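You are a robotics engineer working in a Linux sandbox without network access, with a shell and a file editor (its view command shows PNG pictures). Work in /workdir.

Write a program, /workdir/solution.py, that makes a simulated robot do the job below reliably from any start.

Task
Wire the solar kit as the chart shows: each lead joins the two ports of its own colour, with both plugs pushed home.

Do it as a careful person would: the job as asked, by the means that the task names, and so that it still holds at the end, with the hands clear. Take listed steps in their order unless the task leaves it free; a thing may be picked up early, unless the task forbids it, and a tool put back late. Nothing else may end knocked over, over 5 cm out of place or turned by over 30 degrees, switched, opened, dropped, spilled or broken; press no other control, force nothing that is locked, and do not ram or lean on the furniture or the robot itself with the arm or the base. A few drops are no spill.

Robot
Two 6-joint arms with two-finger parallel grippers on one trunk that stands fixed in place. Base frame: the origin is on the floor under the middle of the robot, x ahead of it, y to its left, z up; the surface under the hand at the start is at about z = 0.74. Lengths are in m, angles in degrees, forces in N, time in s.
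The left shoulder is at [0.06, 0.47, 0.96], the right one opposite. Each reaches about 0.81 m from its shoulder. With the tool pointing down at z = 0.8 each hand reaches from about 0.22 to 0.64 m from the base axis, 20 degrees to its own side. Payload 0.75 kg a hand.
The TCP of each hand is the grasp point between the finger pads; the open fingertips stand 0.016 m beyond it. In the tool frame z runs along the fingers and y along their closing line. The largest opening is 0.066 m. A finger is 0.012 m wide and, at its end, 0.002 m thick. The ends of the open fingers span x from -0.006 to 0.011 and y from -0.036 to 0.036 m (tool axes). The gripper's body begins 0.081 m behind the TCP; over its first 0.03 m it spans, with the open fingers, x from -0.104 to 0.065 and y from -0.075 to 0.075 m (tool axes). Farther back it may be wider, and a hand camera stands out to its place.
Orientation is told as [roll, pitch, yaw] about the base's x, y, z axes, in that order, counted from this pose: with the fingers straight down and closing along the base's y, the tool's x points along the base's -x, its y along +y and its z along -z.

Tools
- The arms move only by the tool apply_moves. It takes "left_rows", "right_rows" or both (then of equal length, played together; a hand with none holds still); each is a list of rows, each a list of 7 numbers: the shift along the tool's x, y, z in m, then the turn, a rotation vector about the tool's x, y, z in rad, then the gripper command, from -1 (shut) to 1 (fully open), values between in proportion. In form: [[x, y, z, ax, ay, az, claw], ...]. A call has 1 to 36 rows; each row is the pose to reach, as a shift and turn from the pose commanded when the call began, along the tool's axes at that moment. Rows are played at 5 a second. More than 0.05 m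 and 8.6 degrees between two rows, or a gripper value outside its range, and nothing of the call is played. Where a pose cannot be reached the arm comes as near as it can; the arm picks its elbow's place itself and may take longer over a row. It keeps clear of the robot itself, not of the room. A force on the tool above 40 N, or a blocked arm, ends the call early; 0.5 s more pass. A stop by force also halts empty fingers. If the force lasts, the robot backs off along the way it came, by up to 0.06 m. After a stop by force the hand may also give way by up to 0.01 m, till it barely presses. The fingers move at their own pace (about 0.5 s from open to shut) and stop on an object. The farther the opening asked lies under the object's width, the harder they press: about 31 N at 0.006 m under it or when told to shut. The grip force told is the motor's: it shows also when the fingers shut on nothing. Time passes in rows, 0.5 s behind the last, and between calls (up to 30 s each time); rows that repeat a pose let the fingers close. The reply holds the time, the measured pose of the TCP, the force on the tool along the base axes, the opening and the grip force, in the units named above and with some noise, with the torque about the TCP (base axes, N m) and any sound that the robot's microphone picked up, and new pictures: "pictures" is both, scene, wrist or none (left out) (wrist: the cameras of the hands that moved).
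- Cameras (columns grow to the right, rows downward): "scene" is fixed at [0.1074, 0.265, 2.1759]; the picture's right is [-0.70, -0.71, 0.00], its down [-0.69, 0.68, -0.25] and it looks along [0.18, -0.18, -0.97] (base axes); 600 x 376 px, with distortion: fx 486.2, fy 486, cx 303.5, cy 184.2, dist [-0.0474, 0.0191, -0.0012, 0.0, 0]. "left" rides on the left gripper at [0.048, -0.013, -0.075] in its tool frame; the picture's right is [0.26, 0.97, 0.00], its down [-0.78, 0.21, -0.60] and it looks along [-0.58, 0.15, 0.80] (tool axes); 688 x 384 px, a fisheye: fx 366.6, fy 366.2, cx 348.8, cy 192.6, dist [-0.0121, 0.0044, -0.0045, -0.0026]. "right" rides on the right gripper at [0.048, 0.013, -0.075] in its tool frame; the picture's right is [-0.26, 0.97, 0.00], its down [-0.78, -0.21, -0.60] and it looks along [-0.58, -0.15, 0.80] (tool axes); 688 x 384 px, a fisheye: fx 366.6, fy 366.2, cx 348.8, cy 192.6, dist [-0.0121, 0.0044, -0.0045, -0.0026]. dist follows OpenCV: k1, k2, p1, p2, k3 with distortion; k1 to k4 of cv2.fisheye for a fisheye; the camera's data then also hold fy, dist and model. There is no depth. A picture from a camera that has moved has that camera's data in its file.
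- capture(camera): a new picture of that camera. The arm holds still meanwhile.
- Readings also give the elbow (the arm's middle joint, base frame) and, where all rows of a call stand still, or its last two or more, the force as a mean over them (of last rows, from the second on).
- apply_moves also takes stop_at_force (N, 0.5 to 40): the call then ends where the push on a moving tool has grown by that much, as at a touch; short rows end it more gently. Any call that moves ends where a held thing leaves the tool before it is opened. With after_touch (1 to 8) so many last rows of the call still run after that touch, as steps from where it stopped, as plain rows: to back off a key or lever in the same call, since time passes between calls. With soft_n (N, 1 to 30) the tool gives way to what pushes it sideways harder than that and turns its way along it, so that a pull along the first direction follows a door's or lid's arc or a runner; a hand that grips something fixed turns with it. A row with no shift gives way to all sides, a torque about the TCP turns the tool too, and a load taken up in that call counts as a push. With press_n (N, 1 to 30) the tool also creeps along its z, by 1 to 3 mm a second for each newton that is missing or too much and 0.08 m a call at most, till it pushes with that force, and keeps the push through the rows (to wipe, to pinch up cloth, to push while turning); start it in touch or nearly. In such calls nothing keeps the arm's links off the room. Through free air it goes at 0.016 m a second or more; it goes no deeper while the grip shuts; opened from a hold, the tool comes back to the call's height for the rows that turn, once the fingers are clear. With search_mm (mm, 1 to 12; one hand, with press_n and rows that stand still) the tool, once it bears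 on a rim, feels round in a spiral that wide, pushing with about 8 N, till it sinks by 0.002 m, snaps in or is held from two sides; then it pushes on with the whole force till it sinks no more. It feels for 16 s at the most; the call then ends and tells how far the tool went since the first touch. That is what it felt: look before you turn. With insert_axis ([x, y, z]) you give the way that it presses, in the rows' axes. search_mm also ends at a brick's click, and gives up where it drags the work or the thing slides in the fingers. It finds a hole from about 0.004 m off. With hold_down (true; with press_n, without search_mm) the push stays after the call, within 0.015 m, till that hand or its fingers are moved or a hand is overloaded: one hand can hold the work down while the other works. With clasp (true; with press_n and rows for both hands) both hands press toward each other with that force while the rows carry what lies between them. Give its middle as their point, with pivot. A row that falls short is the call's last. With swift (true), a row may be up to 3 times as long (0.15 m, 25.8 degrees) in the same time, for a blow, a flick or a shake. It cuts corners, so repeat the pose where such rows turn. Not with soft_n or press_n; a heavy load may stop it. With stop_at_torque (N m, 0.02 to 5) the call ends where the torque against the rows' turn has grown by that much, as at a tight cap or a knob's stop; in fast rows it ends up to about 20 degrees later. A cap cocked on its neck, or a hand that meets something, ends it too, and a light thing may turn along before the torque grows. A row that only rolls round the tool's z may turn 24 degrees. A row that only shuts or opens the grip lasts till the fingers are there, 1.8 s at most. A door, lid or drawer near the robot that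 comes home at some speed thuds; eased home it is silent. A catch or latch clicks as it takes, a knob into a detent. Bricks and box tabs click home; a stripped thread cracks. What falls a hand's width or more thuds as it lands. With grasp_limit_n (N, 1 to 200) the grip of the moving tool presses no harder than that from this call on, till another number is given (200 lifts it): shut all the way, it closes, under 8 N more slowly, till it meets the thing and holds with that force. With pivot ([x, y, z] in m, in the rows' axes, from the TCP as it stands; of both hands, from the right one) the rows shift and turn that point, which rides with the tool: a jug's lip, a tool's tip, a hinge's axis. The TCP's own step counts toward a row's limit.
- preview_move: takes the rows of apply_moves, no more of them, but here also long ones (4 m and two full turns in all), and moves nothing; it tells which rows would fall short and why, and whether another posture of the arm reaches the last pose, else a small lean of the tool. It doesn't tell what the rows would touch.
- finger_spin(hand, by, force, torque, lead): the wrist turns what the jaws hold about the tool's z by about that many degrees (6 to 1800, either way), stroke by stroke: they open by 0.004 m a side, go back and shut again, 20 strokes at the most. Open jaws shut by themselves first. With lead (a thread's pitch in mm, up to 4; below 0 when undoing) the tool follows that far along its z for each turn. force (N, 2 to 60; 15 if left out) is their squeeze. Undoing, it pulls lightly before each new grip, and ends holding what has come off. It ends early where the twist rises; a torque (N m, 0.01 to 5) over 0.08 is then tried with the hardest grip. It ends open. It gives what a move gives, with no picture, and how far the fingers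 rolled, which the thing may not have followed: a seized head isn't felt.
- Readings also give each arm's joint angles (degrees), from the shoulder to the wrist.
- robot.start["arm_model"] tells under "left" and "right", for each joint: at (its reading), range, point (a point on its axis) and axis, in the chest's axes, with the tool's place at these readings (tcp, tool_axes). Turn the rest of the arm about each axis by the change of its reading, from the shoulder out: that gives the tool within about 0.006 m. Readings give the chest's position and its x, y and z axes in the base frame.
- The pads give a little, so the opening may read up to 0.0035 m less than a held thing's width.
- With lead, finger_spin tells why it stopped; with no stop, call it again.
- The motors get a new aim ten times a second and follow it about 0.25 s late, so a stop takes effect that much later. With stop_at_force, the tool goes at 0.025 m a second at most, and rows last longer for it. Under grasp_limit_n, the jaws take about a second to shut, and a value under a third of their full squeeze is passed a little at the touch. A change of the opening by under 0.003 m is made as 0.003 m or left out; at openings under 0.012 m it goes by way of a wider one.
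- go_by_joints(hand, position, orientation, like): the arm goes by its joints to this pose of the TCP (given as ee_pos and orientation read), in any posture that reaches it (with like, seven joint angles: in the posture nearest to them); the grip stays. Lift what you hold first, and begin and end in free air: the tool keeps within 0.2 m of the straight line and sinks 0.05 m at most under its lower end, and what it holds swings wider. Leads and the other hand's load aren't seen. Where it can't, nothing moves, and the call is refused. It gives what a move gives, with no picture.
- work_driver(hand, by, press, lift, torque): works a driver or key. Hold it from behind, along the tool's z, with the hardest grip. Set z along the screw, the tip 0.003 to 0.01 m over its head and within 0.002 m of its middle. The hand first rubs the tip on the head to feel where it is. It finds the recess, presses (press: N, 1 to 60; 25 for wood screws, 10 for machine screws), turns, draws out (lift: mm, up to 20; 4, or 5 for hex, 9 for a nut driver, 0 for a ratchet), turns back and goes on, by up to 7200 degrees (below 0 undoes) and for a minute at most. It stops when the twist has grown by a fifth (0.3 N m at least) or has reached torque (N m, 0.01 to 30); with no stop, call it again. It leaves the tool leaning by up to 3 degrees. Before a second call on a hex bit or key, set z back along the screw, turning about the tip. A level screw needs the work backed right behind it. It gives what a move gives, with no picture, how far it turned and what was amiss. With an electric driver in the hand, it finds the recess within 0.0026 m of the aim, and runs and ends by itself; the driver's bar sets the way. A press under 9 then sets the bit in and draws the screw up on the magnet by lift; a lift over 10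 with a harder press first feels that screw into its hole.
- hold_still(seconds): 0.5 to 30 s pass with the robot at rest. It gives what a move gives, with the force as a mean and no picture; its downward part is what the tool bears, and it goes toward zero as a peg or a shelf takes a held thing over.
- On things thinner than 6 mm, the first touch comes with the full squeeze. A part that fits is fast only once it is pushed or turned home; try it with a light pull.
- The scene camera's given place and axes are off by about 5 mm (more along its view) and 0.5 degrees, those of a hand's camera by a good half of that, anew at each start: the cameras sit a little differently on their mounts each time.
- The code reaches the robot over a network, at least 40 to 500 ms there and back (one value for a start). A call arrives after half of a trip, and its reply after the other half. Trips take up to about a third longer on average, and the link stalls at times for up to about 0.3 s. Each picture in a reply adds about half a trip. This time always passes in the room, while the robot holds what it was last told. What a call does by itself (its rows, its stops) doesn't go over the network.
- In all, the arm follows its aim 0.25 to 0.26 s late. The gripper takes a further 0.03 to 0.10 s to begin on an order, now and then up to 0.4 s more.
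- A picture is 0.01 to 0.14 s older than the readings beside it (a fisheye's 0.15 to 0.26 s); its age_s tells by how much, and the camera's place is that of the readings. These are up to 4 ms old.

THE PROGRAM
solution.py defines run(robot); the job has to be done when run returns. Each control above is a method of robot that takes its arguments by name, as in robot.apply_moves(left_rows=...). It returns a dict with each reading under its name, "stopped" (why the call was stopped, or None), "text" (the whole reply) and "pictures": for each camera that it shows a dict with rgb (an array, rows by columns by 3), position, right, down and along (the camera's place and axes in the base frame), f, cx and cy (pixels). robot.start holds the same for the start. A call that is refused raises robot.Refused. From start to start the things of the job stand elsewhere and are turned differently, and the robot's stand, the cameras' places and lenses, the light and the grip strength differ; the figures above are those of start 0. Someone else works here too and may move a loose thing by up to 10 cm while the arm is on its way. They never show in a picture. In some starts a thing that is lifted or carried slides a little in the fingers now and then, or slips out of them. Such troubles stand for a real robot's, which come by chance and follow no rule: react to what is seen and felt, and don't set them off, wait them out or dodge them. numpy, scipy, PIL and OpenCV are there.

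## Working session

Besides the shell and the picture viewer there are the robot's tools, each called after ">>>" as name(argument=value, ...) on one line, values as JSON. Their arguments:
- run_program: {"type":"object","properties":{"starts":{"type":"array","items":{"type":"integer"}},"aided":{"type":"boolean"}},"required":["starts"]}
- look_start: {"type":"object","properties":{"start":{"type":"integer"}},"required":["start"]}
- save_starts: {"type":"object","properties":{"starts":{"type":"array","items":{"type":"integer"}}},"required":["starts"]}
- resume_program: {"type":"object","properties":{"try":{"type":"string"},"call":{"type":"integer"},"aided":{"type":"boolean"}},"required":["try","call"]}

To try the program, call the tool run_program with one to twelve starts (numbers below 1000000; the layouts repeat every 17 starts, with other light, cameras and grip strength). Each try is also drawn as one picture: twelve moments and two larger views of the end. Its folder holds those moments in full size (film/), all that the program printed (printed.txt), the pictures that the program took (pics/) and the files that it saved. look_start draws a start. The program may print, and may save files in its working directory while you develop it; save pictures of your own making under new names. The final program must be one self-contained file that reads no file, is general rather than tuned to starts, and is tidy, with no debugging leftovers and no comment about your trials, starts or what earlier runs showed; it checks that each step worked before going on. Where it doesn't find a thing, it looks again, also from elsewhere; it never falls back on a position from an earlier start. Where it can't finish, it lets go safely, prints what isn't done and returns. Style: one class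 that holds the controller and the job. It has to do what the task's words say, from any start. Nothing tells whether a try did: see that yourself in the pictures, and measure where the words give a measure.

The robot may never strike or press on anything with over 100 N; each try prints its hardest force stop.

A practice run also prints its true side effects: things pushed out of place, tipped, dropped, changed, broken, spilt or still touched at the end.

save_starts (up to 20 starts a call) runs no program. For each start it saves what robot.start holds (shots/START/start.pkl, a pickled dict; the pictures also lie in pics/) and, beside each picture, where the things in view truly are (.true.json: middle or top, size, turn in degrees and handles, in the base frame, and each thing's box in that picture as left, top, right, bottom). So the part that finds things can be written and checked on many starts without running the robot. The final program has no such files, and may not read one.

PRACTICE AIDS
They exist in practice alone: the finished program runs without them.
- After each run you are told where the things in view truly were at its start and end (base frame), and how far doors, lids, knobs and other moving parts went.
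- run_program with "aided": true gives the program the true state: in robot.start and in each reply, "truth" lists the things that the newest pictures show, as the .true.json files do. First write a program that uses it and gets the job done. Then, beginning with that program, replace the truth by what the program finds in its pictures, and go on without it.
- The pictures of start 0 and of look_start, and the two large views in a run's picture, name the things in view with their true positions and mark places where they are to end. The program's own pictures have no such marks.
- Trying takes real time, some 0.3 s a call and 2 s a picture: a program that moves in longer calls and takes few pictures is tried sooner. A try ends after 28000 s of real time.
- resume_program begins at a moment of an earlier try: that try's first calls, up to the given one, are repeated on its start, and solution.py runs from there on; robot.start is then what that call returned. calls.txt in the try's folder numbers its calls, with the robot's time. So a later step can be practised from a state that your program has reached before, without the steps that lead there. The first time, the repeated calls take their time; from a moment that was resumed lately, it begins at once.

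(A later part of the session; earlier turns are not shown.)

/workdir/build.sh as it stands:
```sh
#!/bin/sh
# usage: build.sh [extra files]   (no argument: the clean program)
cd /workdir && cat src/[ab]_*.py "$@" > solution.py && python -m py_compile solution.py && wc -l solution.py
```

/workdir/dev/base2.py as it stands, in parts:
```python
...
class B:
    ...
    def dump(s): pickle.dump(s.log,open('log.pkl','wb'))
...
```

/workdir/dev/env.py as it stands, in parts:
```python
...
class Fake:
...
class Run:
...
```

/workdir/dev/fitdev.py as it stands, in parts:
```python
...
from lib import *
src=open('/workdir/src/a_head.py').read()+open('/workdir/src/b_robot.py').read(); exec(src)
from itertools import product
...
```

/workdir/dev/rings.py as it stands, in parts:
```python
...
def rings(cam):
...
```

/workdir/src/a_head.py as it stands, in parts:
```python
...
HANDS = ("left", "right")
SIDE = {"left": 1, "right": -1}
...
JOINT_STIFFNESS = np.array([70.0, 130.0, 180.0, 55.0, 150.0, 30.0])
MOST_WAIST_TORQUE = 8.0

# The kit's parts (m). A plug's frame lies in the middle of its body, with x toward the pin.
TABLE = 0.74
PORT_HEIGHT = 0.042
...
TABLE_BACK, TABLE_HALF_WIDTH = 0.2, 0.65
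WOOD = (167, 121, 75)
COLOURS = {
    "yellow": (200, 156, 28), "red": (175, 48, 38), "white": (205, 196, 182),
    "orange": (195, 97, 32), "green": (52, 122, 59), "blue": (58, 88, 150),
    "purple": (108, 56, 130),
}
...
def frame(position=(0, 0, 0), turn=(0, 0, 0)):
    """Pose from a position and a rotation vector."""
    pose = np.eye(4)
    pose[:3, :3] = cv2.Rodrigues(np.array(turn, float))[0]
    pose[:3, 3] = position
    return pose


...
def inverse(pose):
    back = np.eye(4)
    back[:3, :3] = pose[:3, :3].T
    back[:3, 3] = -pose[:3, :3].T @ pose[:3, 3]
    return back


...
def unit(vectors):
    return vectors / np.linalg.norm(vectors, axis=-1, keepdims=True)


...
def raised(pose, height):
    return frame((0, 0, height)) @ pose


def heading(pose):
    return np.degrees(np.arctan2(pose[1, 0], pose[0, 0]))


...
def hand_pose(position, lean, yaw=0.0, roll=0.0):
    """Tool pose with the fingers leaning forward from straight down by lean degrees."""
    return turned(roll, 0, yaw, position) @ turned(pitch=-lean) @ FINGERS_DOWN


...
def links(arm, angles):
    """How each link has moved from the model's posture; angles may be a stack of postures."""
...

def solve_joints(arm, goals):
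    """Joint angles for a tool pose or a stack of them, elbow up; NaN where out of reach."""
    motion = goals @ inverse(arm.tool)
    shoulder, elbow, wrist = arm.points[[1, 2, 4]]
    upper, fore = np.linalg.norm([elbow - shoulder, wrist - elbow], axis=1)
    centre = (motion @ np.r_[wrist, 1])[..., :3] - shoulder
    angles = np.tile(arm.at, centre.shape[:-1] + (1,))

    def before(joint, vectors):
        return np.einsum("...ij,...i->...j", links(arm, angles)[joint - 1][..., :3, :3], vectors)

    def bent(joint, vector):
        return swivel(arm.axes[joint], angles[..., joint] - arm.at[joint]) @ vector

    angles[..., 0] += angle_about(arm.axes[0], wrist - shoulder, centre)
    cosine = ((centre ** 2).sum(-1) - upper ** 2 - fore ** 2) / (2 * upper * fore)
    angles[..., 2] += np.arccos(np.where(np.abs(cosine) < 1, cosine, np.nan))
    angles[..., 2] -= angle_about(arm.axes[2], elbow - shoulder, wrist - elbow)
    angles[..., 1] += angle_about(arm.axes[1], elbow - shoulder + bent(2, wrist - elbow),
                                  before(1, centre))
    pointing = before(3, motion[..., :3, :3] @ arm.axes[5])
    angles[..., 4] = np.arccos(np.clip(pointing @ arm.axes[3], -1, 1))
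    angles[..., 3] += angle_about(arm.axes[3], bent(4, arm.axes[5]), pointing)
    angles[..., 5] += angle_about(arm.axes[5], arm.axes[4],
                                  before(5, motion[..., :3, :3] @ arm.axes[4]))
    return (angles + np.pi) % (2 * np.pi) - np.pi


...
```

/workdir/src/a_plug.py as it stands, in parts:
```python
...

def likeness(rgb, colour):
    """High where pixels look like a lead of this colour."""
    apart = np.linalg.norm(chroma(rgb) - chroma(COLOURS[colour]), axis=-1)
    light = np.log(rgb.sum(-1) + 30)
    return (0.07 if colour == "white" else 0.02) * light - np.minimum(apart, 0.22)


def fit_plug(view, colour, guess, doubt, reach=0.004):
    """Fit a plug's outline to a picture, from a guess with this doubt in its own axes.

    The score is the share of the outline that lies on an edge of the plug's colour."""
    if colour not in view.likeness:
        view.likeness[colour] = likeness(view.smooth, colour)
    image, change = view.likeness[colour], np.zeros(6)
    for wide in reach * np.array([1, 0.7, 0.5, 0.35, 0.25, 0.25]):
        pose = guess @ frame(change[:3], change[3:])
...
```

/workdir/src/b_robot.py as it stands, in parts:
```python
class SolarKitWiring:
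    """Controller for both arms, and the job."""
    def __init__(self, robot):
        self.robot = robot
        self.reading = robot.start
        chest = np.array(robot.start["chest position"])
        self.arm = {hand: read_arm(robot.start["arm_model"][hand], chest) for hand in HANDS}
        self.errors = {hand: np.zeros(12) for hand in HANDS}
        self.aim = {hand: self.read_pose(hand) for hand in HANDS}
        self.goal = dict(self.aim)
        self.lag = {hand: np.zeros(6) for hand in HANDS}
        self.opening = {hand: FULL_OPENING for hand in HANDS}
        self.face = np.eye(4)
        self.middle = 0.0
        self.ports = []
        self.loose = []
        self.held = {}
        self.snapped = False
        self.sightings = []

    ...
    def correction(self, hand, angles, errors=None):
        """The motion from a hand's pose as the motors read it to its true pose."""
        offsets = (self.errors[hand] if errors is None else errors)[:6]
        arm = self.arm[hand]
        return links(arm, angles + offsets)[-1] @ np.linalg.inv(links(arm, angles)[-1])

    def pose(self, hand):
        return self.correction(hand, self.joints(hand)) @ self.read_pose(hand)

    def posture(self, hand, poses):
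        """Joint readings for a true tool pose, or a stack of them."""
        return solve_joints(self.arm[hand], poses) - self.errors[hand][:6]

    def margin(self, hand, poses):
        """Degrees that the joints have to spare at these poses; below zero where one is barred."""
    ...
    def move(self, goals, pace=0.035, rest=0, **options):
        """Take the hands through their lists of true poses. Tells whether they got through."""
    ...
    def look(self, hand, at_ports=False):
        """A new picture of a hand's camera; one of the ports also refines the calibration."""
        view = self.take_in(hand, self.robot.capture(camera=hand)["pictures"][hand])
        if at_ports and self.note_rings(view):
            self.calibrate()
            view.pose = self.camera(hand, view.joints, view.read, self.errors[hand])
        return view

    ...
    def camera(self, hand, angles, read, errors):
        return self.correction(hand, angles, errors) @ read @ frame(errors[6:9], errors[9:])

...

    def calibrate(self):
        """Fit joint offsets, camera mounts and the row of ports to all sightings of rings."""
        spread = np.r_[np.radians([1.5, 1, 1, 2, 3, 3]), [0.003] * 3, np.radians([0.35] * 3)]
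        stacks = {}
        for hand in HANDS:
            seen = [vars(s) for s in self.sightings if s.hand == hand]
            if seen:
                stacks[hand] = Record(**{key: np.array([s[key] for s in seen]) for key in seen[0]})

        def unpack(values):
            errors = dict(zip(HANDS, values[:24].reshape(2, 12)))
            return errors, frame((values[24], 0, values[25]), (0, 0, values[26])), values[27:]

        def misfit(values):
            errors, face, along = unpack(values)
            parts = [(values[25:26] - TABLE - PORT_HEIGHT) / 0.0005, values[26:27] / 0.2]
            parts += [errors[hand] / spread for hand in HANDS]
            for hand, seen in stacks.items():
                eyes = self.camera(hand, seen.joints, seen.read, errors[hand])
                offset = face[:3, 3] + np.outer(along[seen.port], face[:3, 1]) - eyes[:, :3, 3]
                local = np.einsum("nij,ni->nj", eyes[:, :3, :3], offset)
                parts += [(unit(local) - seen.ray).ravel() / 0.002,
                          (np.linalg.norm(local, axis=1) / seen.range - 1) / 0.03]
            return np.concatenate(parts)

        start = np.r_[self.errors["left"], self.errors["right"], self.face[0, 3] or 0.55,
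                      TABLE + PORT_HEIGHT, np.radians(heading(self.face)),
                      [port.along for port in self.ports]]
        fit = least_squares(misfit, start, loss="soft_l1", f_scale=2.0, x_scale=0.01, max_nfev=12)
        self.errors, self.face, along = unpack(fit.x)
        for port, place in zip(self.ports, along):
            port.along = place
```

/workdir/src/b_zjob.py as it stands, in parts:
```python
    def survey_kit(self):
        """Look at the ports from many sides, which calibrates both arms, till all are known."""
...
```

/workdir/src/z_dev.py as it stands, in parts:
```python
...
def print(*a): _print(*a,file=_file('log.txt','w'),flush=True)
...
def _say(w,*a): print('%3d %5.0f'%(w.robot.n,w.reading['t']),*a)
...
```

View /workdir/dev/o2.png

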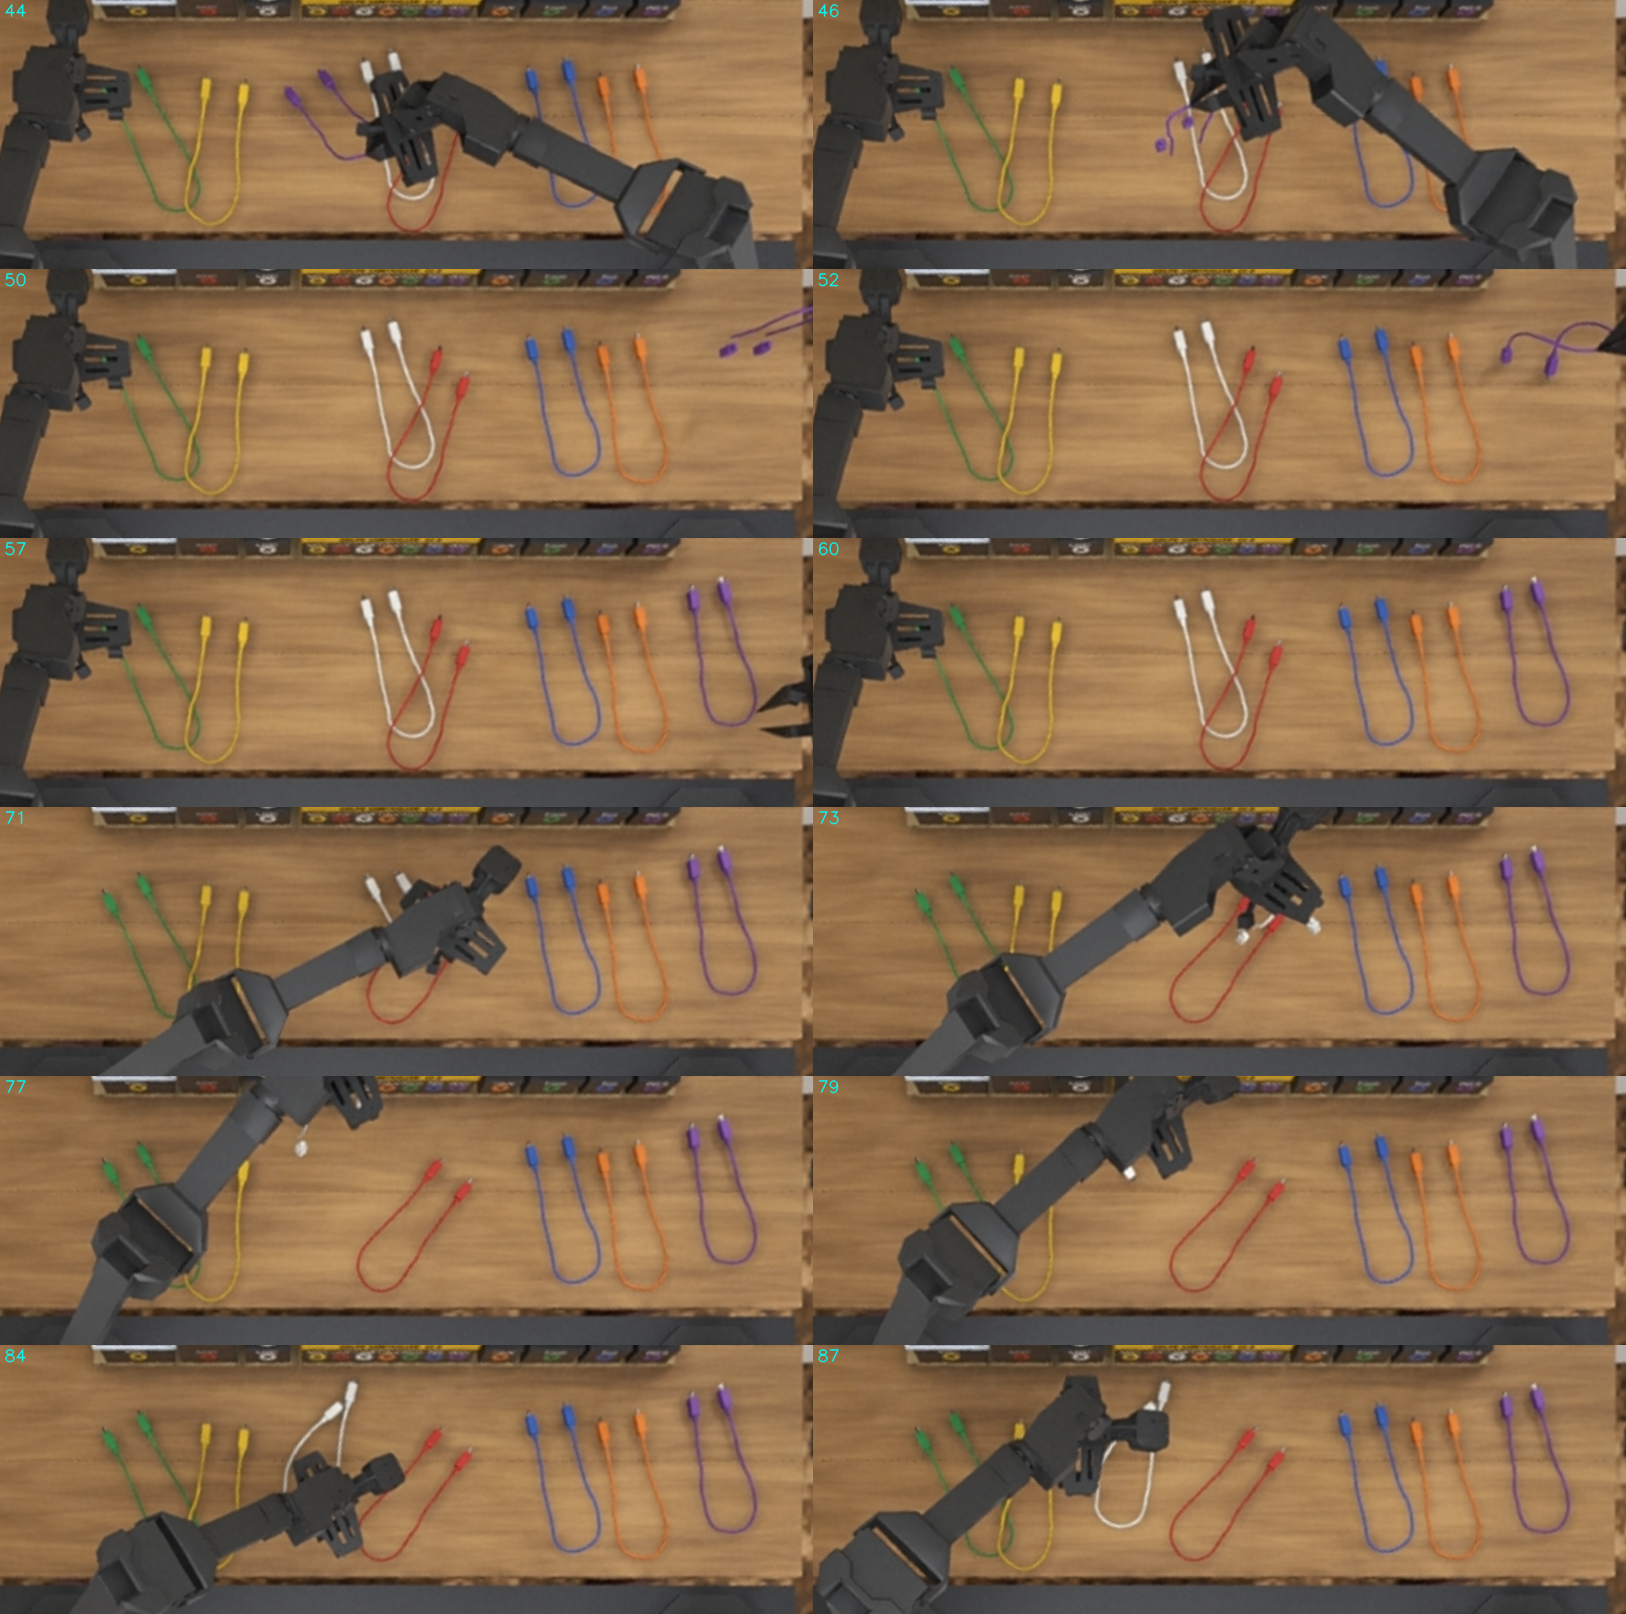

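View /workdir/dev/o.png

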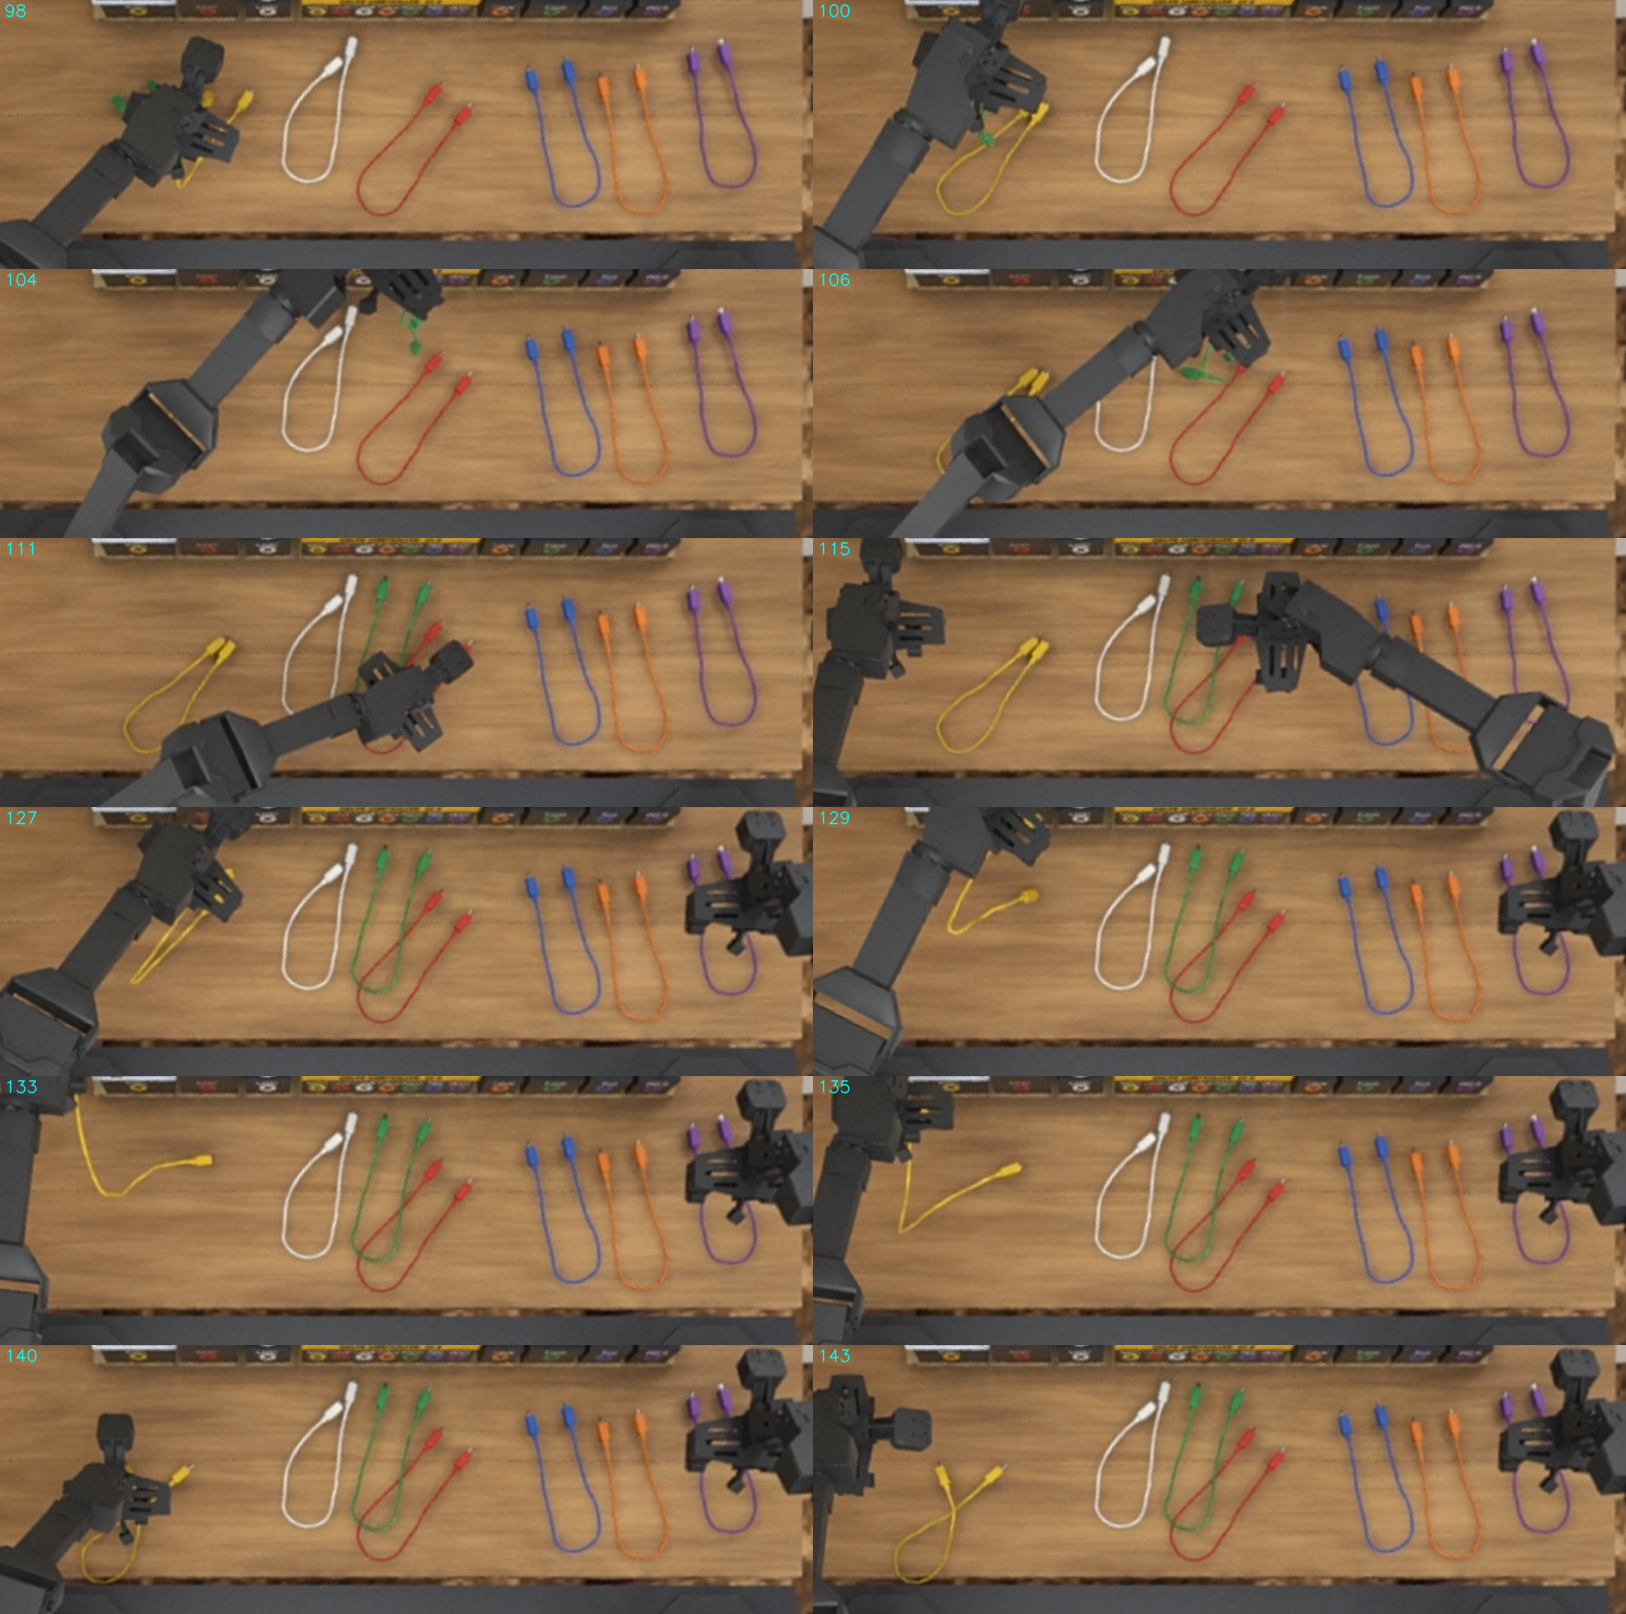

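```bash
cd /workdir && python - <<'EOF'
import re
def sub(path, old, new, count=1):
    s=open(path).read(); assert s.count(old)>=1, old; open(path,'w').write(s.replace(old,new,count))
R='src/b_robot.py'
sub(R,"self.errors = {hand: np.zeros(12) for hand in HANDS}","self.errors = {hand: np.zeros(len(ERROR_SPREAD)) for hand in HANDS}")
sub(R,'''        offsets = (self.errors[hand] if errors is None else errors)[:6]
        arm = self.arm[hand]
        return links(arm, angles + offsets)[-1] @ np.linalg.inv(links(arm, angles)[-1])
''','''        arm, errors = self.arm[hand], self.errors[hand] if errors is None else errors
        true = mounting(arm, errors) @ links(arm, angles + errors[:6])[-1]
        return true @ np.linalg.inv(links(arm, angles)[-1])
''')
sub(R,'''        return solve_joints(self.arm[hand], poses) - self.errors[hand][:6]
''','''        arm, errors = self.arm[hand], self.errors[hand]
        return solve_joints(arm, inverse(mounting(arm, errors)) @ poses) - errors[:6]
''')
sub(R,"frame(errors[6:9], errors[9:])","frame(errors[6:9], errors[9:12])")
s=open(R).read(); i=s.index("    def calibrate(self):")
s=s[:i]+'''    def calibrate(self):
        """Fit the errors of arms and cameras, and the row of ports, to all sightings of rings."""
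        count, stacks = 2 * len(ERROR_SPREAD), {}
        for hand in HANDS:
            seen = [vars(s) for s in self.sightings if s.hand == hand]
            if seen:
                stacks[hand] = Record(**{key: np.array([s[key] for s in seen]) for key in seen[0]})

        def unpack(values):
            errors, (x, yaw), along = np.split(values, [count, count + 2])
            face = frame((x, 0, TABLE + PORT_HEIGHT), (0, 0, yaw))
            return dict(zip(HANDS, errors.reshape(2, -1))), face, along

        def misfit(values):
            errors, face, along = unpack(values)
            parts = [[face[1, 0] / 0.2], *(errors[hand] / ERROR_SPREAD for hand in HANDS)]
            for hand, seen in stacks.items():
                eyes = self.camera(hand, seen.joints, seen.read, errors[hand])
                offset = face[:3, 3] + np.outer(along[seen.port], face[:3, 1]) - eyes[:, :3, 3]
                local = np.einsum("nij,ni->nj", eyes[:, :3, :3], offset)
                miss = np.r_[(unit(local) - seen.ray).ravel() / 0.002,
                             (np.linalg.norm(local, axis=1) / seen.range - 1) / 0.03]
                parts.append(miss / (1 + (miss / 2.8) ** 2) ** 0.25)
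            return np.concatenate(parts)

        start = np.r_[self.errors["left"], self.errors["right"], self.face[0, 3] or 0.55,
                      np.radians(heading(self.face)), [port.along for port in self.ports]]
        self.errors, self.face, along = unpack(
            least_squares(misfit, start, x_scale=0.01, max_nfev=15).x)
        for port, place in zip(self.ports, along):
            port.along = place
'''
open(R,'w').write(s)
H='src/a_head.py'
sub(H,"MOST_WAIST_TORQUE = 8.0\n","""MOST_WAIST_TORQUE = 8.0
# Usual errors of an arm: its six joints, its camera's place and turn, its mount's height and tilt.
ERROR_SPREAD = np.r_[np.radians([1.5, 1, 1, 2, 3, 3]), [0.003] * 3, [0.006] * 3, 0.003, 0.004, 0.004]
""")
sub(H,'''def solve_joints(''','''def mounting(arm, errors):
    """The motion of a whole arm by the errors of its mount."""
    shoulder = frame(arm.points[1])
    return shoulder @ frame((0, 0, errors[12]), (*errors[13:], 0)) @ inverse(shoulder)


def solve_joints(''')
sub(H,"WOOD = (167, 121, 75)","WOOD, GLOSS = (167, 121, 75), (200, 185, 165)")
P='src/a_plug.py'
s=open(P).read(); i=s.index("def likeness("); j=s.index("def fit_plug(")
s=s[:i]+'''def likeness(rgb, colour):
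    """How much of a lead's colour the pixels hold, beyond what wood or its gloss could."""
    own = np.float32(COLOURS[colour])
    others = unit(np.float32([WOOD] if colour == "white" else [WOOD, GLOSS]))
    tests = own - (others @ own)[:, None] * others
    amount = (rgb @ (tests.T / (tests @ own))).min(-1)
    if colour == "white":
        amount = np.minimum(amount, rgb.sum(-1) / own.sum() - 0.12)
    return 0.08 * np.log(amount.clip(0) + 0.08)


'''+s[j:]
open(P,'w').write(s)
EOF
cat > dev/x6.py <<'EOF'
def sweep_pose(hand, y):
    return hand_pose((0.36, y - SIDE[hand] * 0.03, 1.05), -15, -SIDE[hand] * 90)
def experiment(w):
    w.survey_kit()
    w.move({h: [raised(w.pose(h), 0.06)] for h in HANDS})
    for y in (0.22, 0, -0.22):
        w.move({h: [sweep_pose(h, y + SIDE[h] * 0.34)] for h in HANDS}, pace=0.042, rest=2)
        for h in HANDS:
            v = w.look(h); _say(w, h, v.pose[:3, 3] * 1000, w.margin(h, w.goal[h]))
    _pickle.dump({k:v for k,v in vars(w).items() if k not in ('robot','reading')},open('ck_%d.pkl'%w.robot.n,'wb'))
EOF
cd dev && cat > t.py <<'EOF'
exec(open('/workdir/dev/env.py').read())
w=SolarKitWiring(Fake(0)); w.face=frame((0.534,0,0.782))
for h in HANDS: print(np.degrees(w.arm[h].range).round().tolist())
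for y in (0.56,0.34,0.12):
    for x in (0.34,0.36,0.38):
        p=hand_pose((x,y-0.03,1.05),-15,-90); print(y,x,w.margin('left',p),np.degrees(w.posture('left',p)))
# recalibrate an old run with the new model
for name in ('014_start0','014_start1','014_start5'):
    R=Run(name); E=R.log['end']; w=SolarKitWiring(Fake(int(name.split('start')[1])))
    w.ports=[Record(**p) for p in E['ports']]; w.sightings=[Record(**s) for s in E['sightings']]; w.face=E['face']
    t=time.time(); w.calibrate(); print(name,len(w.sightings),time.time()-t,w.face[:3,3],heading(w.face))
    for h in HANDS: e=w.errors[h]; print(np.degrees(e[:6]),e[6:9]*1000,np.degrees(e[9:12]),e[12]*1000,np.degrees(e[13:]))
EOF
python t.py
```

```text
[[-175.0, 175.0], [-104.0, 70.0], [2.0, 178.0], [-175.0, 175.0], [-105.0, 126.0], [-175.0, 175.0]]
[[-175.0, 175.0], [-104.0, 70.0], [2.0, 178.0], [-175.0, 175.0], [-105.0, 126.0], [-175.0, 175.0]]
0.56 0.34 40.57857483038159 [ -1.68 -14.79 109.07 -15.09  85.42 -90.56]
0.56 0.36 40.657240066248555 [ -1.57 -11.03 105.42 -15.09  85.34 -90.42]
0.56 0.38 40.49777895124344 [ -1.47  -7.29 101.55 -15.09  85.5  -90.36]
0.34 0.34 30.47208867106381 [ 37.09  -1.5   95.05 -12.01  95.53 -53.17]
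0.34 0.36 30.27279910867594 [ 35.21   1.55  91.39 -12.31  95.73 -55.14]
0.34 0.38 29.862283506340916 [ 33.49   4.71  87.43 -12.58  96.14 -57.  ]
0.12 0.34 9.153574829489552 [ 57.03  35.89  39.67  -9.11 116.85 -36.26]
0.12 0.36 5.50030043884808 [ 55.2   40.83  30.73  -9.9  120.5  -38.98]
0.12 0.38 -180.0 [53.45   nan   nan   nan   nan   nan]
014_start0 102 0.8481402397155762 [0.53 0.   0.78] 0.21919427976800776
[ 0.09 -0.21 -0.19 -0.52  3.97  1.33] [0.82 0.3  1.42] [0.23 0.15 0.08] -1.6551099186230407 [-0.09  0.08]
[-0.33 -0.04  0.48  1.31  1.81  1.09] [-2.14  0.01 -0.14] [-0.07  0.01  0.05] 1.5723725772543782 [ 0.17 -0.08]
014_start1 65 0.5492355823516846 [0.54 0.   0.78] -0.10824563252731767
[-0.5   0.2  -0.41  1.4   0.24  0.46] [-0.01  0.83  4.24] [-0.21  0.06  0.03] -0.17751765136211498 [-0.06  0.01]
[-0.39 -0.27  0.31  0.73 -0.61 -1.88] [-1.7  -1.02  5.16] [-0.15 -0.11 -0.09] -0.9762675041532723 [0.07 0.05]
014_start5 96 0.6314141750335693 [0.54 0.   0.78] 0.6557801174729398
[-0.34  0.07  0.12 -0.51  0.48 -0.5 ] [ 2.67 -1.59  9.55] [-0.19  0.14  0.07] -0.2430968016052961 [-0.1   0.01]
[ 0.84  0.22  0.21 -0.66 -2.42  1.71] [ 1.23 -1.67 -9.65] [-0.25  0.06  0.07] 1.884460230740132 [ 0.04 -0.09]
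```

```bash
cd /workdir && sed -i 's/hand_pose((0.36, y - SIDE\[hand\] \* 0.03, 1.05)/hand_pose((0.35, y - SIDE[hand] * 0.03, 1.04)/' dev/x6.py && ./build.sh src/z_dev.py dev/x6.py
```

```text
1431 solution.py
```

>>> run_program(starts=[0,1,2,3,4,5,6,7,8], aided=true)

```text
start 0: the program ran to its end; ended at 79 s after 53 calls; force stops 0; side effects: none; picture: runs/016_start0/film.png
truly, at the start (base frame, m): yellow lead middle [0.363, 0.186, 0.743]; yellow plug middle [0.457, 0.273, 0.747], turned -61.0 degrees; yellow plug middle [0.486, 0.22, 0.747], turned -61.0 degrees; red lead middle [0.307, -0.151, 0.745]; red plug middle [0.422, -0.128, 0.747], turned -94.0 degrees; red plug middle [0.44, -0.184, 0.747], turned -94.0 degrees; white lead middle [0.336, -0.07, 0.744]; white plug middle [0.453, -0.015, 0.747], turned -77.0 degrees; white plug middle [0.464, -0.073, 0.747], turned -79.0 degrees; orange lead middle [0.27, -0.407, 0.743]; orange plug middle [0.39, -0.361, 0.747], turned -82.0 degrees; orange plug middle [0.398, -0.421, 0.747], turned -82.0 degrees; green lead middle [0.305, 0.423, 0.743]; green plug middle [0.432, 0.409, 0.747], turned -110.0 degrees; green plug middle [0.412, 0.353, 0.747], turned -110.0 degrees; blue lead middle [0.292, -0.232, 0.743]
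truly, at the end (base frame, m): yellow lead middle [0.363, 0.186, 0.743]; yellow plug middle [0.457, 0.273, 0.747], turned -61.0 degrees; yellow plug middle [0.486, 0.22, 0.747], turned -61.0 degrees; red lead middle [0.307, -0.151, 0.745]; red plug middle [0.422, -0.128, 0.747], turned -94.0 degrees; red plug middle [0.44, -0.184, 0.747], turned -94.0 degrees; white lead middle [0.336, -0.07, 0.744]; white plug middle [0.453, -0.015, 0.747], turned -77.0 degrees; white plug middle [0.464, -0.073, 0.747], turned -79.0 degrees; orange lead middle [0.27, -0.407, 0.743]; orange plug middle [0.39, -0.361, 0.747], turned -82.0 degrees; orange plug middle [0.398, -0.421, 0.747], turned -82.0 degrees; green lead middle [0.305, 0.423, 0.743]; green plug middle [0.432, 0.409, 0.747], turned -110.0 degrees; green plug middle [0.412, 0.353, 0.747], turned -110.0 degrees; blue lead middle [0.292, -0.232, 0.743]
wired 0 t 78 steps 0

start 1: the program ran to its end; ended at 43 s after 32 calls; force stops 0; side effects: none; picture: runs/016_start1/film.png
truly, at the start (base frame, m): yellow lead middle [0.327, 0.25, 0.743]; yellow plug middle [0.455, 0.249, 0.747], turned -104.0 degrees; yellow plug middle [0.44, 0.19, 0.747], turned -104.0 degrees; red lead middle [0.323, -0.188, 0.743]; red plug middle [0.412, -0.097, 0.747], turned -57.0 degrees; red plug middle [0.444, -0.147, 0.747], turned -57.0 degrees; white lead middle [0.362, 0.045, 0.746]; white plug middle [0.486, 0.023, 0.747], turned -113.0 degrees; white plug middle [0.463, -0.033, 0.747], turned -113.0 degrees; orange lead middle [0.294, -0.375, 0.743]; orange plug middle [0.421, -0.37, 0.747], turned -98.0 degrees; orange plug middle [0.411, -0.429, 0.747], turned -102.0 degrees; green lead middle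 [0.341, 0.4, 0.743]; green plug middle [0.469, 0.414, 0.747], turned -97.0 degrees; green plug middle [0.461, 0.354, 0.747], turned -97.0 degrees; blue lead middle [0.267, -0.282, 0.744]
truly, at the end (base frame, m): yellow lead middle [0.327, 0.25, 0.743]; yellow plug middle [0.455, 0.249, 0.747], turned -104.0 degrees; yellow plug middle [0.44, 0.19, 0.747], turned -104.0 degrees; red lead middle [0.323, -0.188, 0.743]; red plug middle [0.412, -0.097, 0.747], turned -57.0 degrees; red plug middle [0.444, -0.147, 0.747], turned -57.0 degrees; white lead middle [0.362, 0.045, 0.746]; white plug middle [0.486, 0.023, 0.747], turned -113.0 degrees; white plug middle [0.463, -0.033, 0.747], turned -113.0 degrees; orange lead middle [0.294, -0.375, 0.743]; orange plug middle [0.421, -0.37, 0.747], turned -98.0 degrees; orange plug middle [0.411, -0.429, 0.747], turned -102.0 degrees; green lead middle [0.341, 0.4, 0.743]; green plug middle [0.469, 0.414, 0.747], turned -97.0 degrees; green plug middle [0.461, 0.354, 0.747], turned -97.0 degrees; blue lead middle [0.267, -0.282, 0.744]
wired 0 t 42 steps 0

start 2: the program ran to its end; ended at 43 s after 32 calls; force stops 0; side effects: none; picture: runs/016_start2/film.png
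truly, at the start (base frame, m): yellow lead middle [0.34, 0.295, 0.744]; yellow plug middle [0.463, 0.278, 0.747], turned -108.0 degrees; yellow plug middle [0.449, 0.221, 0.747], turned -112.0 degrees; red lead middle [0.306, -0.159, 0.744]; red plug middle [0.429, -0.122, 0.747], turned -86.0 degrees; red plug middle [0.433, -0.182, 0.747], turned -86.0 degrees; white lead middle [0.348, -0.022, 0.743]; white plug middle [0.447, 0.049, 0.747], turned -67.0 degrees; white plug middle [0.461, 0.036, 0.747], turned -54.0 degrees; orange lead middle [0.305, -0.33, 0.743]; orange plug middle [0.431, -0.355, 0.747], turned -115.0 degrees; orange plug middle [0.406, -0.41, 0.747], turned -115.0 degrees; green lead middle [0.368, 0.384, 0.744]; green plug middle [0.492, 0.423, 0.747], turned -87.0 degrees; green plug middle [0.493, 0.363, 0.747], turned -89.0 degrees; blue lead middle [0.345, -0.208, 0.743]
truly, at the end (base frame, m): yellow lead middle [0.34, 0.295, 0.744]; yellow plug middle [0.463, 0.278, 0.747], turned -108.0 degrees; yellow plug middle [0.449, 0.221, 0.747], turned -112.0 degrees; red lead middle [0.306, -0.159, 0.744]; red plug middle [0.429, -0.122, 0.747], turned -86.0 degrees; red plug middle [0.433, -0.182, 0.747], turned -86.0 degrees; white lead middle [0.348, -0.022, 0.743]; white plug middle [0.447, 0.049, 0.747], turned -67.0 degrees; white plug middle [0.461, 0.036, 0.747], turned -54.0 degrees; orange lead middle [0.305, -0.33, 0.743]; orange plug middle [0.431, -0.355, 0.747], turned -115.0 degrees; orange plug middle [0.406, -0.41, 0.747], turned -115.0 degrees; green lead middle [0.368, 0.384, 0.744]; green plug middle [0.492, 0.423, 0.747], turned -87.0 degrees; green plug middle [0.493, 0.363, 0.747], turned -89.0 degrees; blue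 lead middle [0.345, -0.208, 0.743]
wired 0 t 42 steps 0

start 3: the program ran to its end; ended at 50 s after 32 calls; force stops 0; side effects: none; picture: runs/016_start3/film.png
truly, at the start (base frame, m): yellow lead middle [0.313, 0.209, 0.744]; yellow plug middle [0.406, 0.295, 0.747], turned -60.0 degrees; yellow plug middle [0.437, 0.245, 0.747], turned -65.0 degrees; red lead middle [0.364, -0.097, 0.744]; red plug middle [0.485, -0.073, 0.747], turned -94.0 degrees; red plug middle [0.492, -0.128, 0.747], turned -91.0 degrees; white lead middle [0.351, -0.022, 0.744]; white plug middle [0.461, 0.045, 0.747], turned -71.0 degrees; white plug middle [0.479, -0.012, 0.747], turned -72.0 degrees; orange lead middle [0.345, -0.382, 0.744]; orange plug middle [0.473, -0.388, 0.747], turned -107.0 degrees; orange plug middle [0.455, -0.445, 0.747], turned -107.0 degrees; green lead middle [0.311, 0.336, 0.743]; green plug middle [0.417, 0.407, 0.747], turned -70.0 degrees; green plug middle [0.438, 0.351, 0.747], turned -70.0 degrees; blue lead middle [0.35, -0.31, 0.744]
truly, at the end (base frame, m): yellow lead middle [0.313, 0.209, 0.744]; yellow plug middle [0.406, 0.295, 0.747], turned -60.0 degrees; yellow plug middle [0.437, 0.245, 0.747], turned -65.0 degrees; red lead middle [0.364, -0.097, 0.744]; red plug middle [0.485, -0.073, 0.747], turned -94.0 degrees; red plug middle [0.492, -0.128, 0.747], turned -91.0 degrees; white lead middle [0.351, -0.022, 0.744]; white plug middle [0.461, 0.045, 0.747], turned -71.0 degrees; white plug middle [0.479, -0.012, 0.747], turned -72.0 degrees; orange lead middle [0.345, -0.382, 0.744]; orange plug middle [0.473, -0.388, 0.747], turned -107.0 degrees; orange plug middle [0.455, -0.445, 0.747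], turned -107.0 degrees; green lead middle [0.311, 0.336, 0.743]; green plug middle [0.417, 0.407, 0.747], turned -70.0 degrees; green plug middle [0.438, 0.351, 0.747], turned -70.0 degrees; blue lead middle [0.35, -0.31, 0.744]
wired 0 t 49 steps 0

start 4: the program ran to its end; ended at 72 s after 53 calls; force stops 0; side effects: none; picture: runs/016_start4/film.png
truly, at the start (base frame, m): yellow lead middle [0.309, 0.317, 0.743]; yellow plug middle [0.431, 0.279, 0.747], turned -121.0 degrees; yellow plug middle [0.4, 0.226, 0.747], turned -117.0 degrees; red lead middle [0.306, -0.133, 0.743]; red plug middle [0.433, -0.111, 0.747], turned -93.0 degrees; red plug middle [0.429, -0.171, 0.747], turned -93.0 degrees; white lead middle [0.364, -0.045, 0.743]; white plug middle [0.487, -0.007, 0.747], turned -86.0 degrees; white plug middle [0.491, -0.067, 0.747], turned -86.0 degrees; orange lead middle [0.309, -0.296, 0.744]; orange plug middle [0.421, -0.357, 0.747], turned -128.0 degrees; orange plug middle [0.389, -0.393, 0.747], turned -129.0 degrees; green lead middle [0.324, 0.32, 0.745]; green plug middle [0.422, 0.402, 0.747], turned -63.0 degrees; green plug middle [0.453, 0.344, 0.747], turned -68.0 degrees; blue lead middle [0.344, -0.264, 0.743]
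truly, at the end (base frame, m): yellow lead middle [0.309, 0.317, 0.743]; yellow plug middle [0.431, 0.279, 0.747], turned -121.0 degrees; yellow plug middle [0.4, 0.226, 0.747], turned -117.0 degrees; red lead middle [0.306, -0.133, 0.743]; red plug middle [0.433, -0.111, 0.747], turned -93.0 degrees; red plug middle [0.429, -0.171, 0.747], turned -93.0 degrees; white lead middle [0.364, -0.045, 0.743]; white plug middle [0.487, -0.007, 0.747], turned -86.0 degrees; white plug middle [0.491, -0.067, 0.747], turned -86.0 degrees; orange lead middle [0.309, -0.296, 0.744]; orange plug middle [0.421, -0.357, 0.747], turned -128.0 degrees; orange plug middle [0.389, -0.393, 0.747], turned -129.0 degrees; green lead middle [0.324, 0.32, 0.745]; green plug middle [0.422, 0.402, 0.747], turned -63.0 degrees; green plug middle [0.453, 0.344, 0.747], turned -68.0 degrees; blue lead middle [0.344, -0.264, 0.743]
wired 0 t 71 steps 0

start 5: the program ran to its end; ended at 41 s after 32 calls; force stops 0; side effects: none; picture: runs/016_start5/film.png
truly, at the start (base frame, m): yellow lead middle [0.297, 0.27, 0.744]; yellow plug middle [0.425, 0.283, 0.747], turned -97.0 degrees; yellow plug middle [0.416, 0.224, 0.747], turned -98.0 degrees; red lead middle [0.284, -0.059, 0.744]; red plug middle [0.421, -0.082, 0.747], turned -106.0 degrees; red plug middle [0.38, -0.124, 0.747], turned -108.0 degrees; white lead middle [0.339, -0.029, 0.743]; white plug middle [0.452, 0.028, 0.747], turned -75.0 degrees; white plug middle [0.466, -0.016, 0.747], turned -73.0 degrees; orange lead middle [0.313, -0.403, 0.743]; orange plug middle [0.429, -0.347, 0.747], turned -78.0 degrees; orange plug middle [0.442, -0.406, 0.747], turned -78.0 degrees; green lead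 middle [0.316, 0.352, 0.743]; green plug middle [0.414, 0.435, 0.747], turned -63.0 degrees; green plug middle [0.441, 0.381, 0.747], turned -63.0 degrees; blue lead middle [0.326, -0.294, 0.743]
truly, at the end (base frame, m): yellow lead middle [0.297, 0.27, 0.744]; yellow plug middle [0.425, 0.283, 0.747], turned -97.0 degrees; yellow plug middle [0.416, 0.224, 0.747], turned -98.0 degrees; red lead middle [0.284, -0.059, 0.744]; red plug middle [0.421, -0.082, 0.747], turned -106.0 degrees; red plug middle [0.38, -0.124, 0.747], turned -108.0 degrees; white lead middle [0.339, -0.029, 0.743]; white plug middle [0.452, 0.028, 0.747], turned -75.0 degrees; white plug middle [0.466, -0.016, 0.747], turned -73.0 degrees; orange lead middle [0.313, -0.403, 0.743]; orange plug middle [0.429, -0.347, 0.747], turned -78.0 degrees; orange plug middle [0.442, -0.406, 0.747], turned -78.0 degrees; green lead middle [0.316, 0.352, 0.743]; green plug middle [0.414, 0.435, 0.747], turned -63.0 degrees; green plug middle [0.441, 0.381, 0.747], turned -63.0 degrees; blue lead middle [0.326, -0.294, 0.743]
wired 0 t 40 steps 0

start 6: the program ran to its end; ended at 73 s after 53 calls; force stops 0; side effects: none; picture: runs/016_start6/film.png
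truly, at the start (base frame, m): yellow lead middle [0.357, 0.308, 0.743]; yellow plug middle [0.485, 0.304, 0.747], turned -105.0 degrees; yellow plug middle [0.47, 0.246, 0.747], turned -105.0 degrees; red lead middle [0.343, -0.178, 0.743]; red plug middle [0.444, -0.099, 0.747], turned -65.0 degrees; red plug middle [0.469, -0.153, 0.747], turned -65.0 degrees; white lead middle [0.3, 0.018, 0.743]; white plug middle [0.427, 0.036, 0.747], turned -93.0 degrees; white plug middle [0.423, -0.024, 0.747], turned -97.0 degrees; orange lead middle [0.328, -0.415, 0.743]; orange plug middle [0.441, -0.353, 0.747], turned -75.0 degrees; orange plug middle [0.457, -0.411, 0.747], turned -75.0 degrees; green lead middle [0.317, 0.404, 0.743]; green plug middle [0.443, 0.432, 0.747], turned -91.0 degrees; green plug middle [0.442, 0.372, 0.747], turned -91.0 degrees; blue lead middle [0.295, -0.314, 0.743]
truly, at the end (base frame, m): yellow lead middle [0.357, 0.308, 0.743]; yellow plug middle [0.485, 0.304, 0.747], turned -105.0 degrees; yellow plug middle [0.47, 0.246, 0.747], turned -105.0 degrees; red lead middle [0.343, -0.178, 0.743]; red plug middle [0.444, -0.099, 0.747], turned -65.0 degrees; red plug middle [0.469, -0.153, 0.747], turned -65.0 degrees; white lead middle [0.3, 0.018, 0.743]; white plug middle [0.427, 0.036, 0.747], turned -93.0 degrees; white plug middle [0.423, -0.024, 0.747], turned -97.0 degrees; orange lead middle [0.328, -0.415, 0.743]; orange plug middle [0.441, -0.353, 0.747], turned -75.0 degrees; orange plug middle [0.457, -0.411, 0.747], turned -75.0 degrees; green lead middle [0.317, 0.404, 0.743]; green plug middle [0.443, 0.432, 0.747], turned -91.0 degrees; green plug middle [0.442, 0.372, 0.747], turned -91.0 degrees; blue lead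 middle [0.295, -0.314, 0.743]
wired 0 t 72 steps 0

start 7: the program ran to its end; ended at 42 s after 32 calls; force stops 0; side effects: none; picture: runs/016_start7/film.png
truly, at the start (base frame, m): yellow lead middle [0.29, 0.2, 0.744]; yellow plug middle [0.414, 0.254, 0.747], turned -71.0 degrees; yellow plug middle [0.411, 0.19, 0.747], turned -77.0 degrees; red lead middle [0.334, -0.183, 0.743]; red plug middle [0.437, -0.107, 0.747], turned -67.0 degrees; red plug middle [0.46, -0.162, 0.747], turned -67.0 degrees; white lead middle [0.288, -0.028, 0.743]; white plug middle [0.403, 0.03, 0.747], turned -77.0 degrees; white plug middle [0.417, -0.029, 0.747], turned -77.0 degrees; orange lead middle [0.338, -0.346, 0.744]; orange plug middle [0.471, -0.386, 0.747], turned -118.0 degrees; orange plug middle [0.422, -0.431, 0.747], turned -117.0 degrees; green lead middle [0.343, 0.261, 0.743]; green plug middle [0.431, 0.355, 0.747], turned -56.0 degrees; green plug middle [0.464, 0.305, 0.747], turned -56.0 degrees; blue lead middle [0.338, -0.295, 0.744]
truly, at the end (base frame, m): yellow lead middle [0.29, 0.2, 0.744]; yellow plug middle [0.414, 0.254, 0.747], turned -71.0 degrees; yellow plug middle [0.411, 0.19, 0.747], turned -77.0 degrees; red lead middle [0.334, -0.183, 0.743]; red plug middle [0.437, -0.107, 0.747], turned -67.0 degrees; red plug middle [0.46, -0.162, 0.747], turned -67.0 degrees; white lead middle [0.288, -0.028, 0.743]; white plug middle [0.403, 0.03, 0.747], turned -77.0 degrees; white plug middle [0.417, -0.029, 0.747], turned -77.0 degrees; orange lead middle [0.338, -0.346, 0.744]; orange plug middle [0.471, -0.386, 0.747], turned -118.0 degrees; orange plug middle [0.422, -0.431, 0.747], turned -117.0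 degrees; green lead middle [0.343, 0.261, 0.743]; green plug middle [0.431, 0.355, 0.747], turned -56.0 degrees; green plug middle [0.464, 0.305, 0.747], turned -56.0 degrees; blue lead middle [0.338, -0.295, 0.744]
wired 0 t 41 steps 0

start 8: the program ran to its end; ended at 46 s after 32 calls; force stops 0; side effects: none; picture: runs/016_start8/film.png
truly, at the start (base frame, m): yellow lead middle [0.333, 0.213, 0.743]; yellow plug middle [0.436, 0.289, 0.747], turned -67.0 degrees; yellow plug middle [0.459, 0.234, 0.747], turned -67.0 degrees; red lead middle [0.286, -0.118, 0.743]; red plug middle [0.412, -0.09, 0.747], turned -91.0 degrees; red plug middle [0.411, -0.15, 0.747], turned -91.0 degrees; white lead middle [0.292, 0.011, 0.743]; white plug middle [0.418, 0.008, 0.747], turned -107.0 degrees; white plug middle [0.408, -0.051, 0.747], turned -107.0 degrees; orange lead middle [0.367, -0.492, 0.743]; orange plug middle [0.46, -0.404, 0.747], turned -60.0 degrees; orange plug middle [0.49, -0.456, 0.747], turned -60.0 degrees; green lead middle [0.305, 0.367, 0.743]; green plug middle [0.417, 0.431, 0.747], turned -74.0 degrees; green plug middle [0.433, 0.373, 0.747], turned -74.0 degrees; blue lead middle [0.362, -0.19, 0.743]
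truly, at the end (base frame, m): yellow lead middle [0.333, 0.213, 0.743]; yellow plug middle [0.436, 0.289, 0.747], turned -67.0 degrees; yellow plug middle [0.459, 0.234, 0.747], turned -67.0 degrees; red lead middle [0.286, -0.118, 0.743]; red plug middle [0.412, -0.09, 0.747], turned -91.0 degrees; red plug middle [0.411, -0.15, 0.747], turned -91.0 degrees; white lead middle [0.292, 0.011, 0.743]; white plug middle [0.418, 0.008, 0.747], turned -107.0 degrees; white plug middle [0.408, -0.051, 0.747], turned -107.0 degrees; orange lead middle [0.367, -0.492, 0.743]; orange plug middle [0.46, -0.404, 0.747], turned -60.0 degrees; orange plug middle [0.49, -0.456, 0.747], turned -60.0 degrees; green lead middle [0.305, 0.367, 0.743]; green plug middle [0.417, 0.431, 0.747], turned -74.0 degrees; green plug middle [0.433, 0.373, 0.747], turned -74.0 degrees; blue lead middle [0.362, -0.19, 0.743]
wired 0 t 45 steps 0
```

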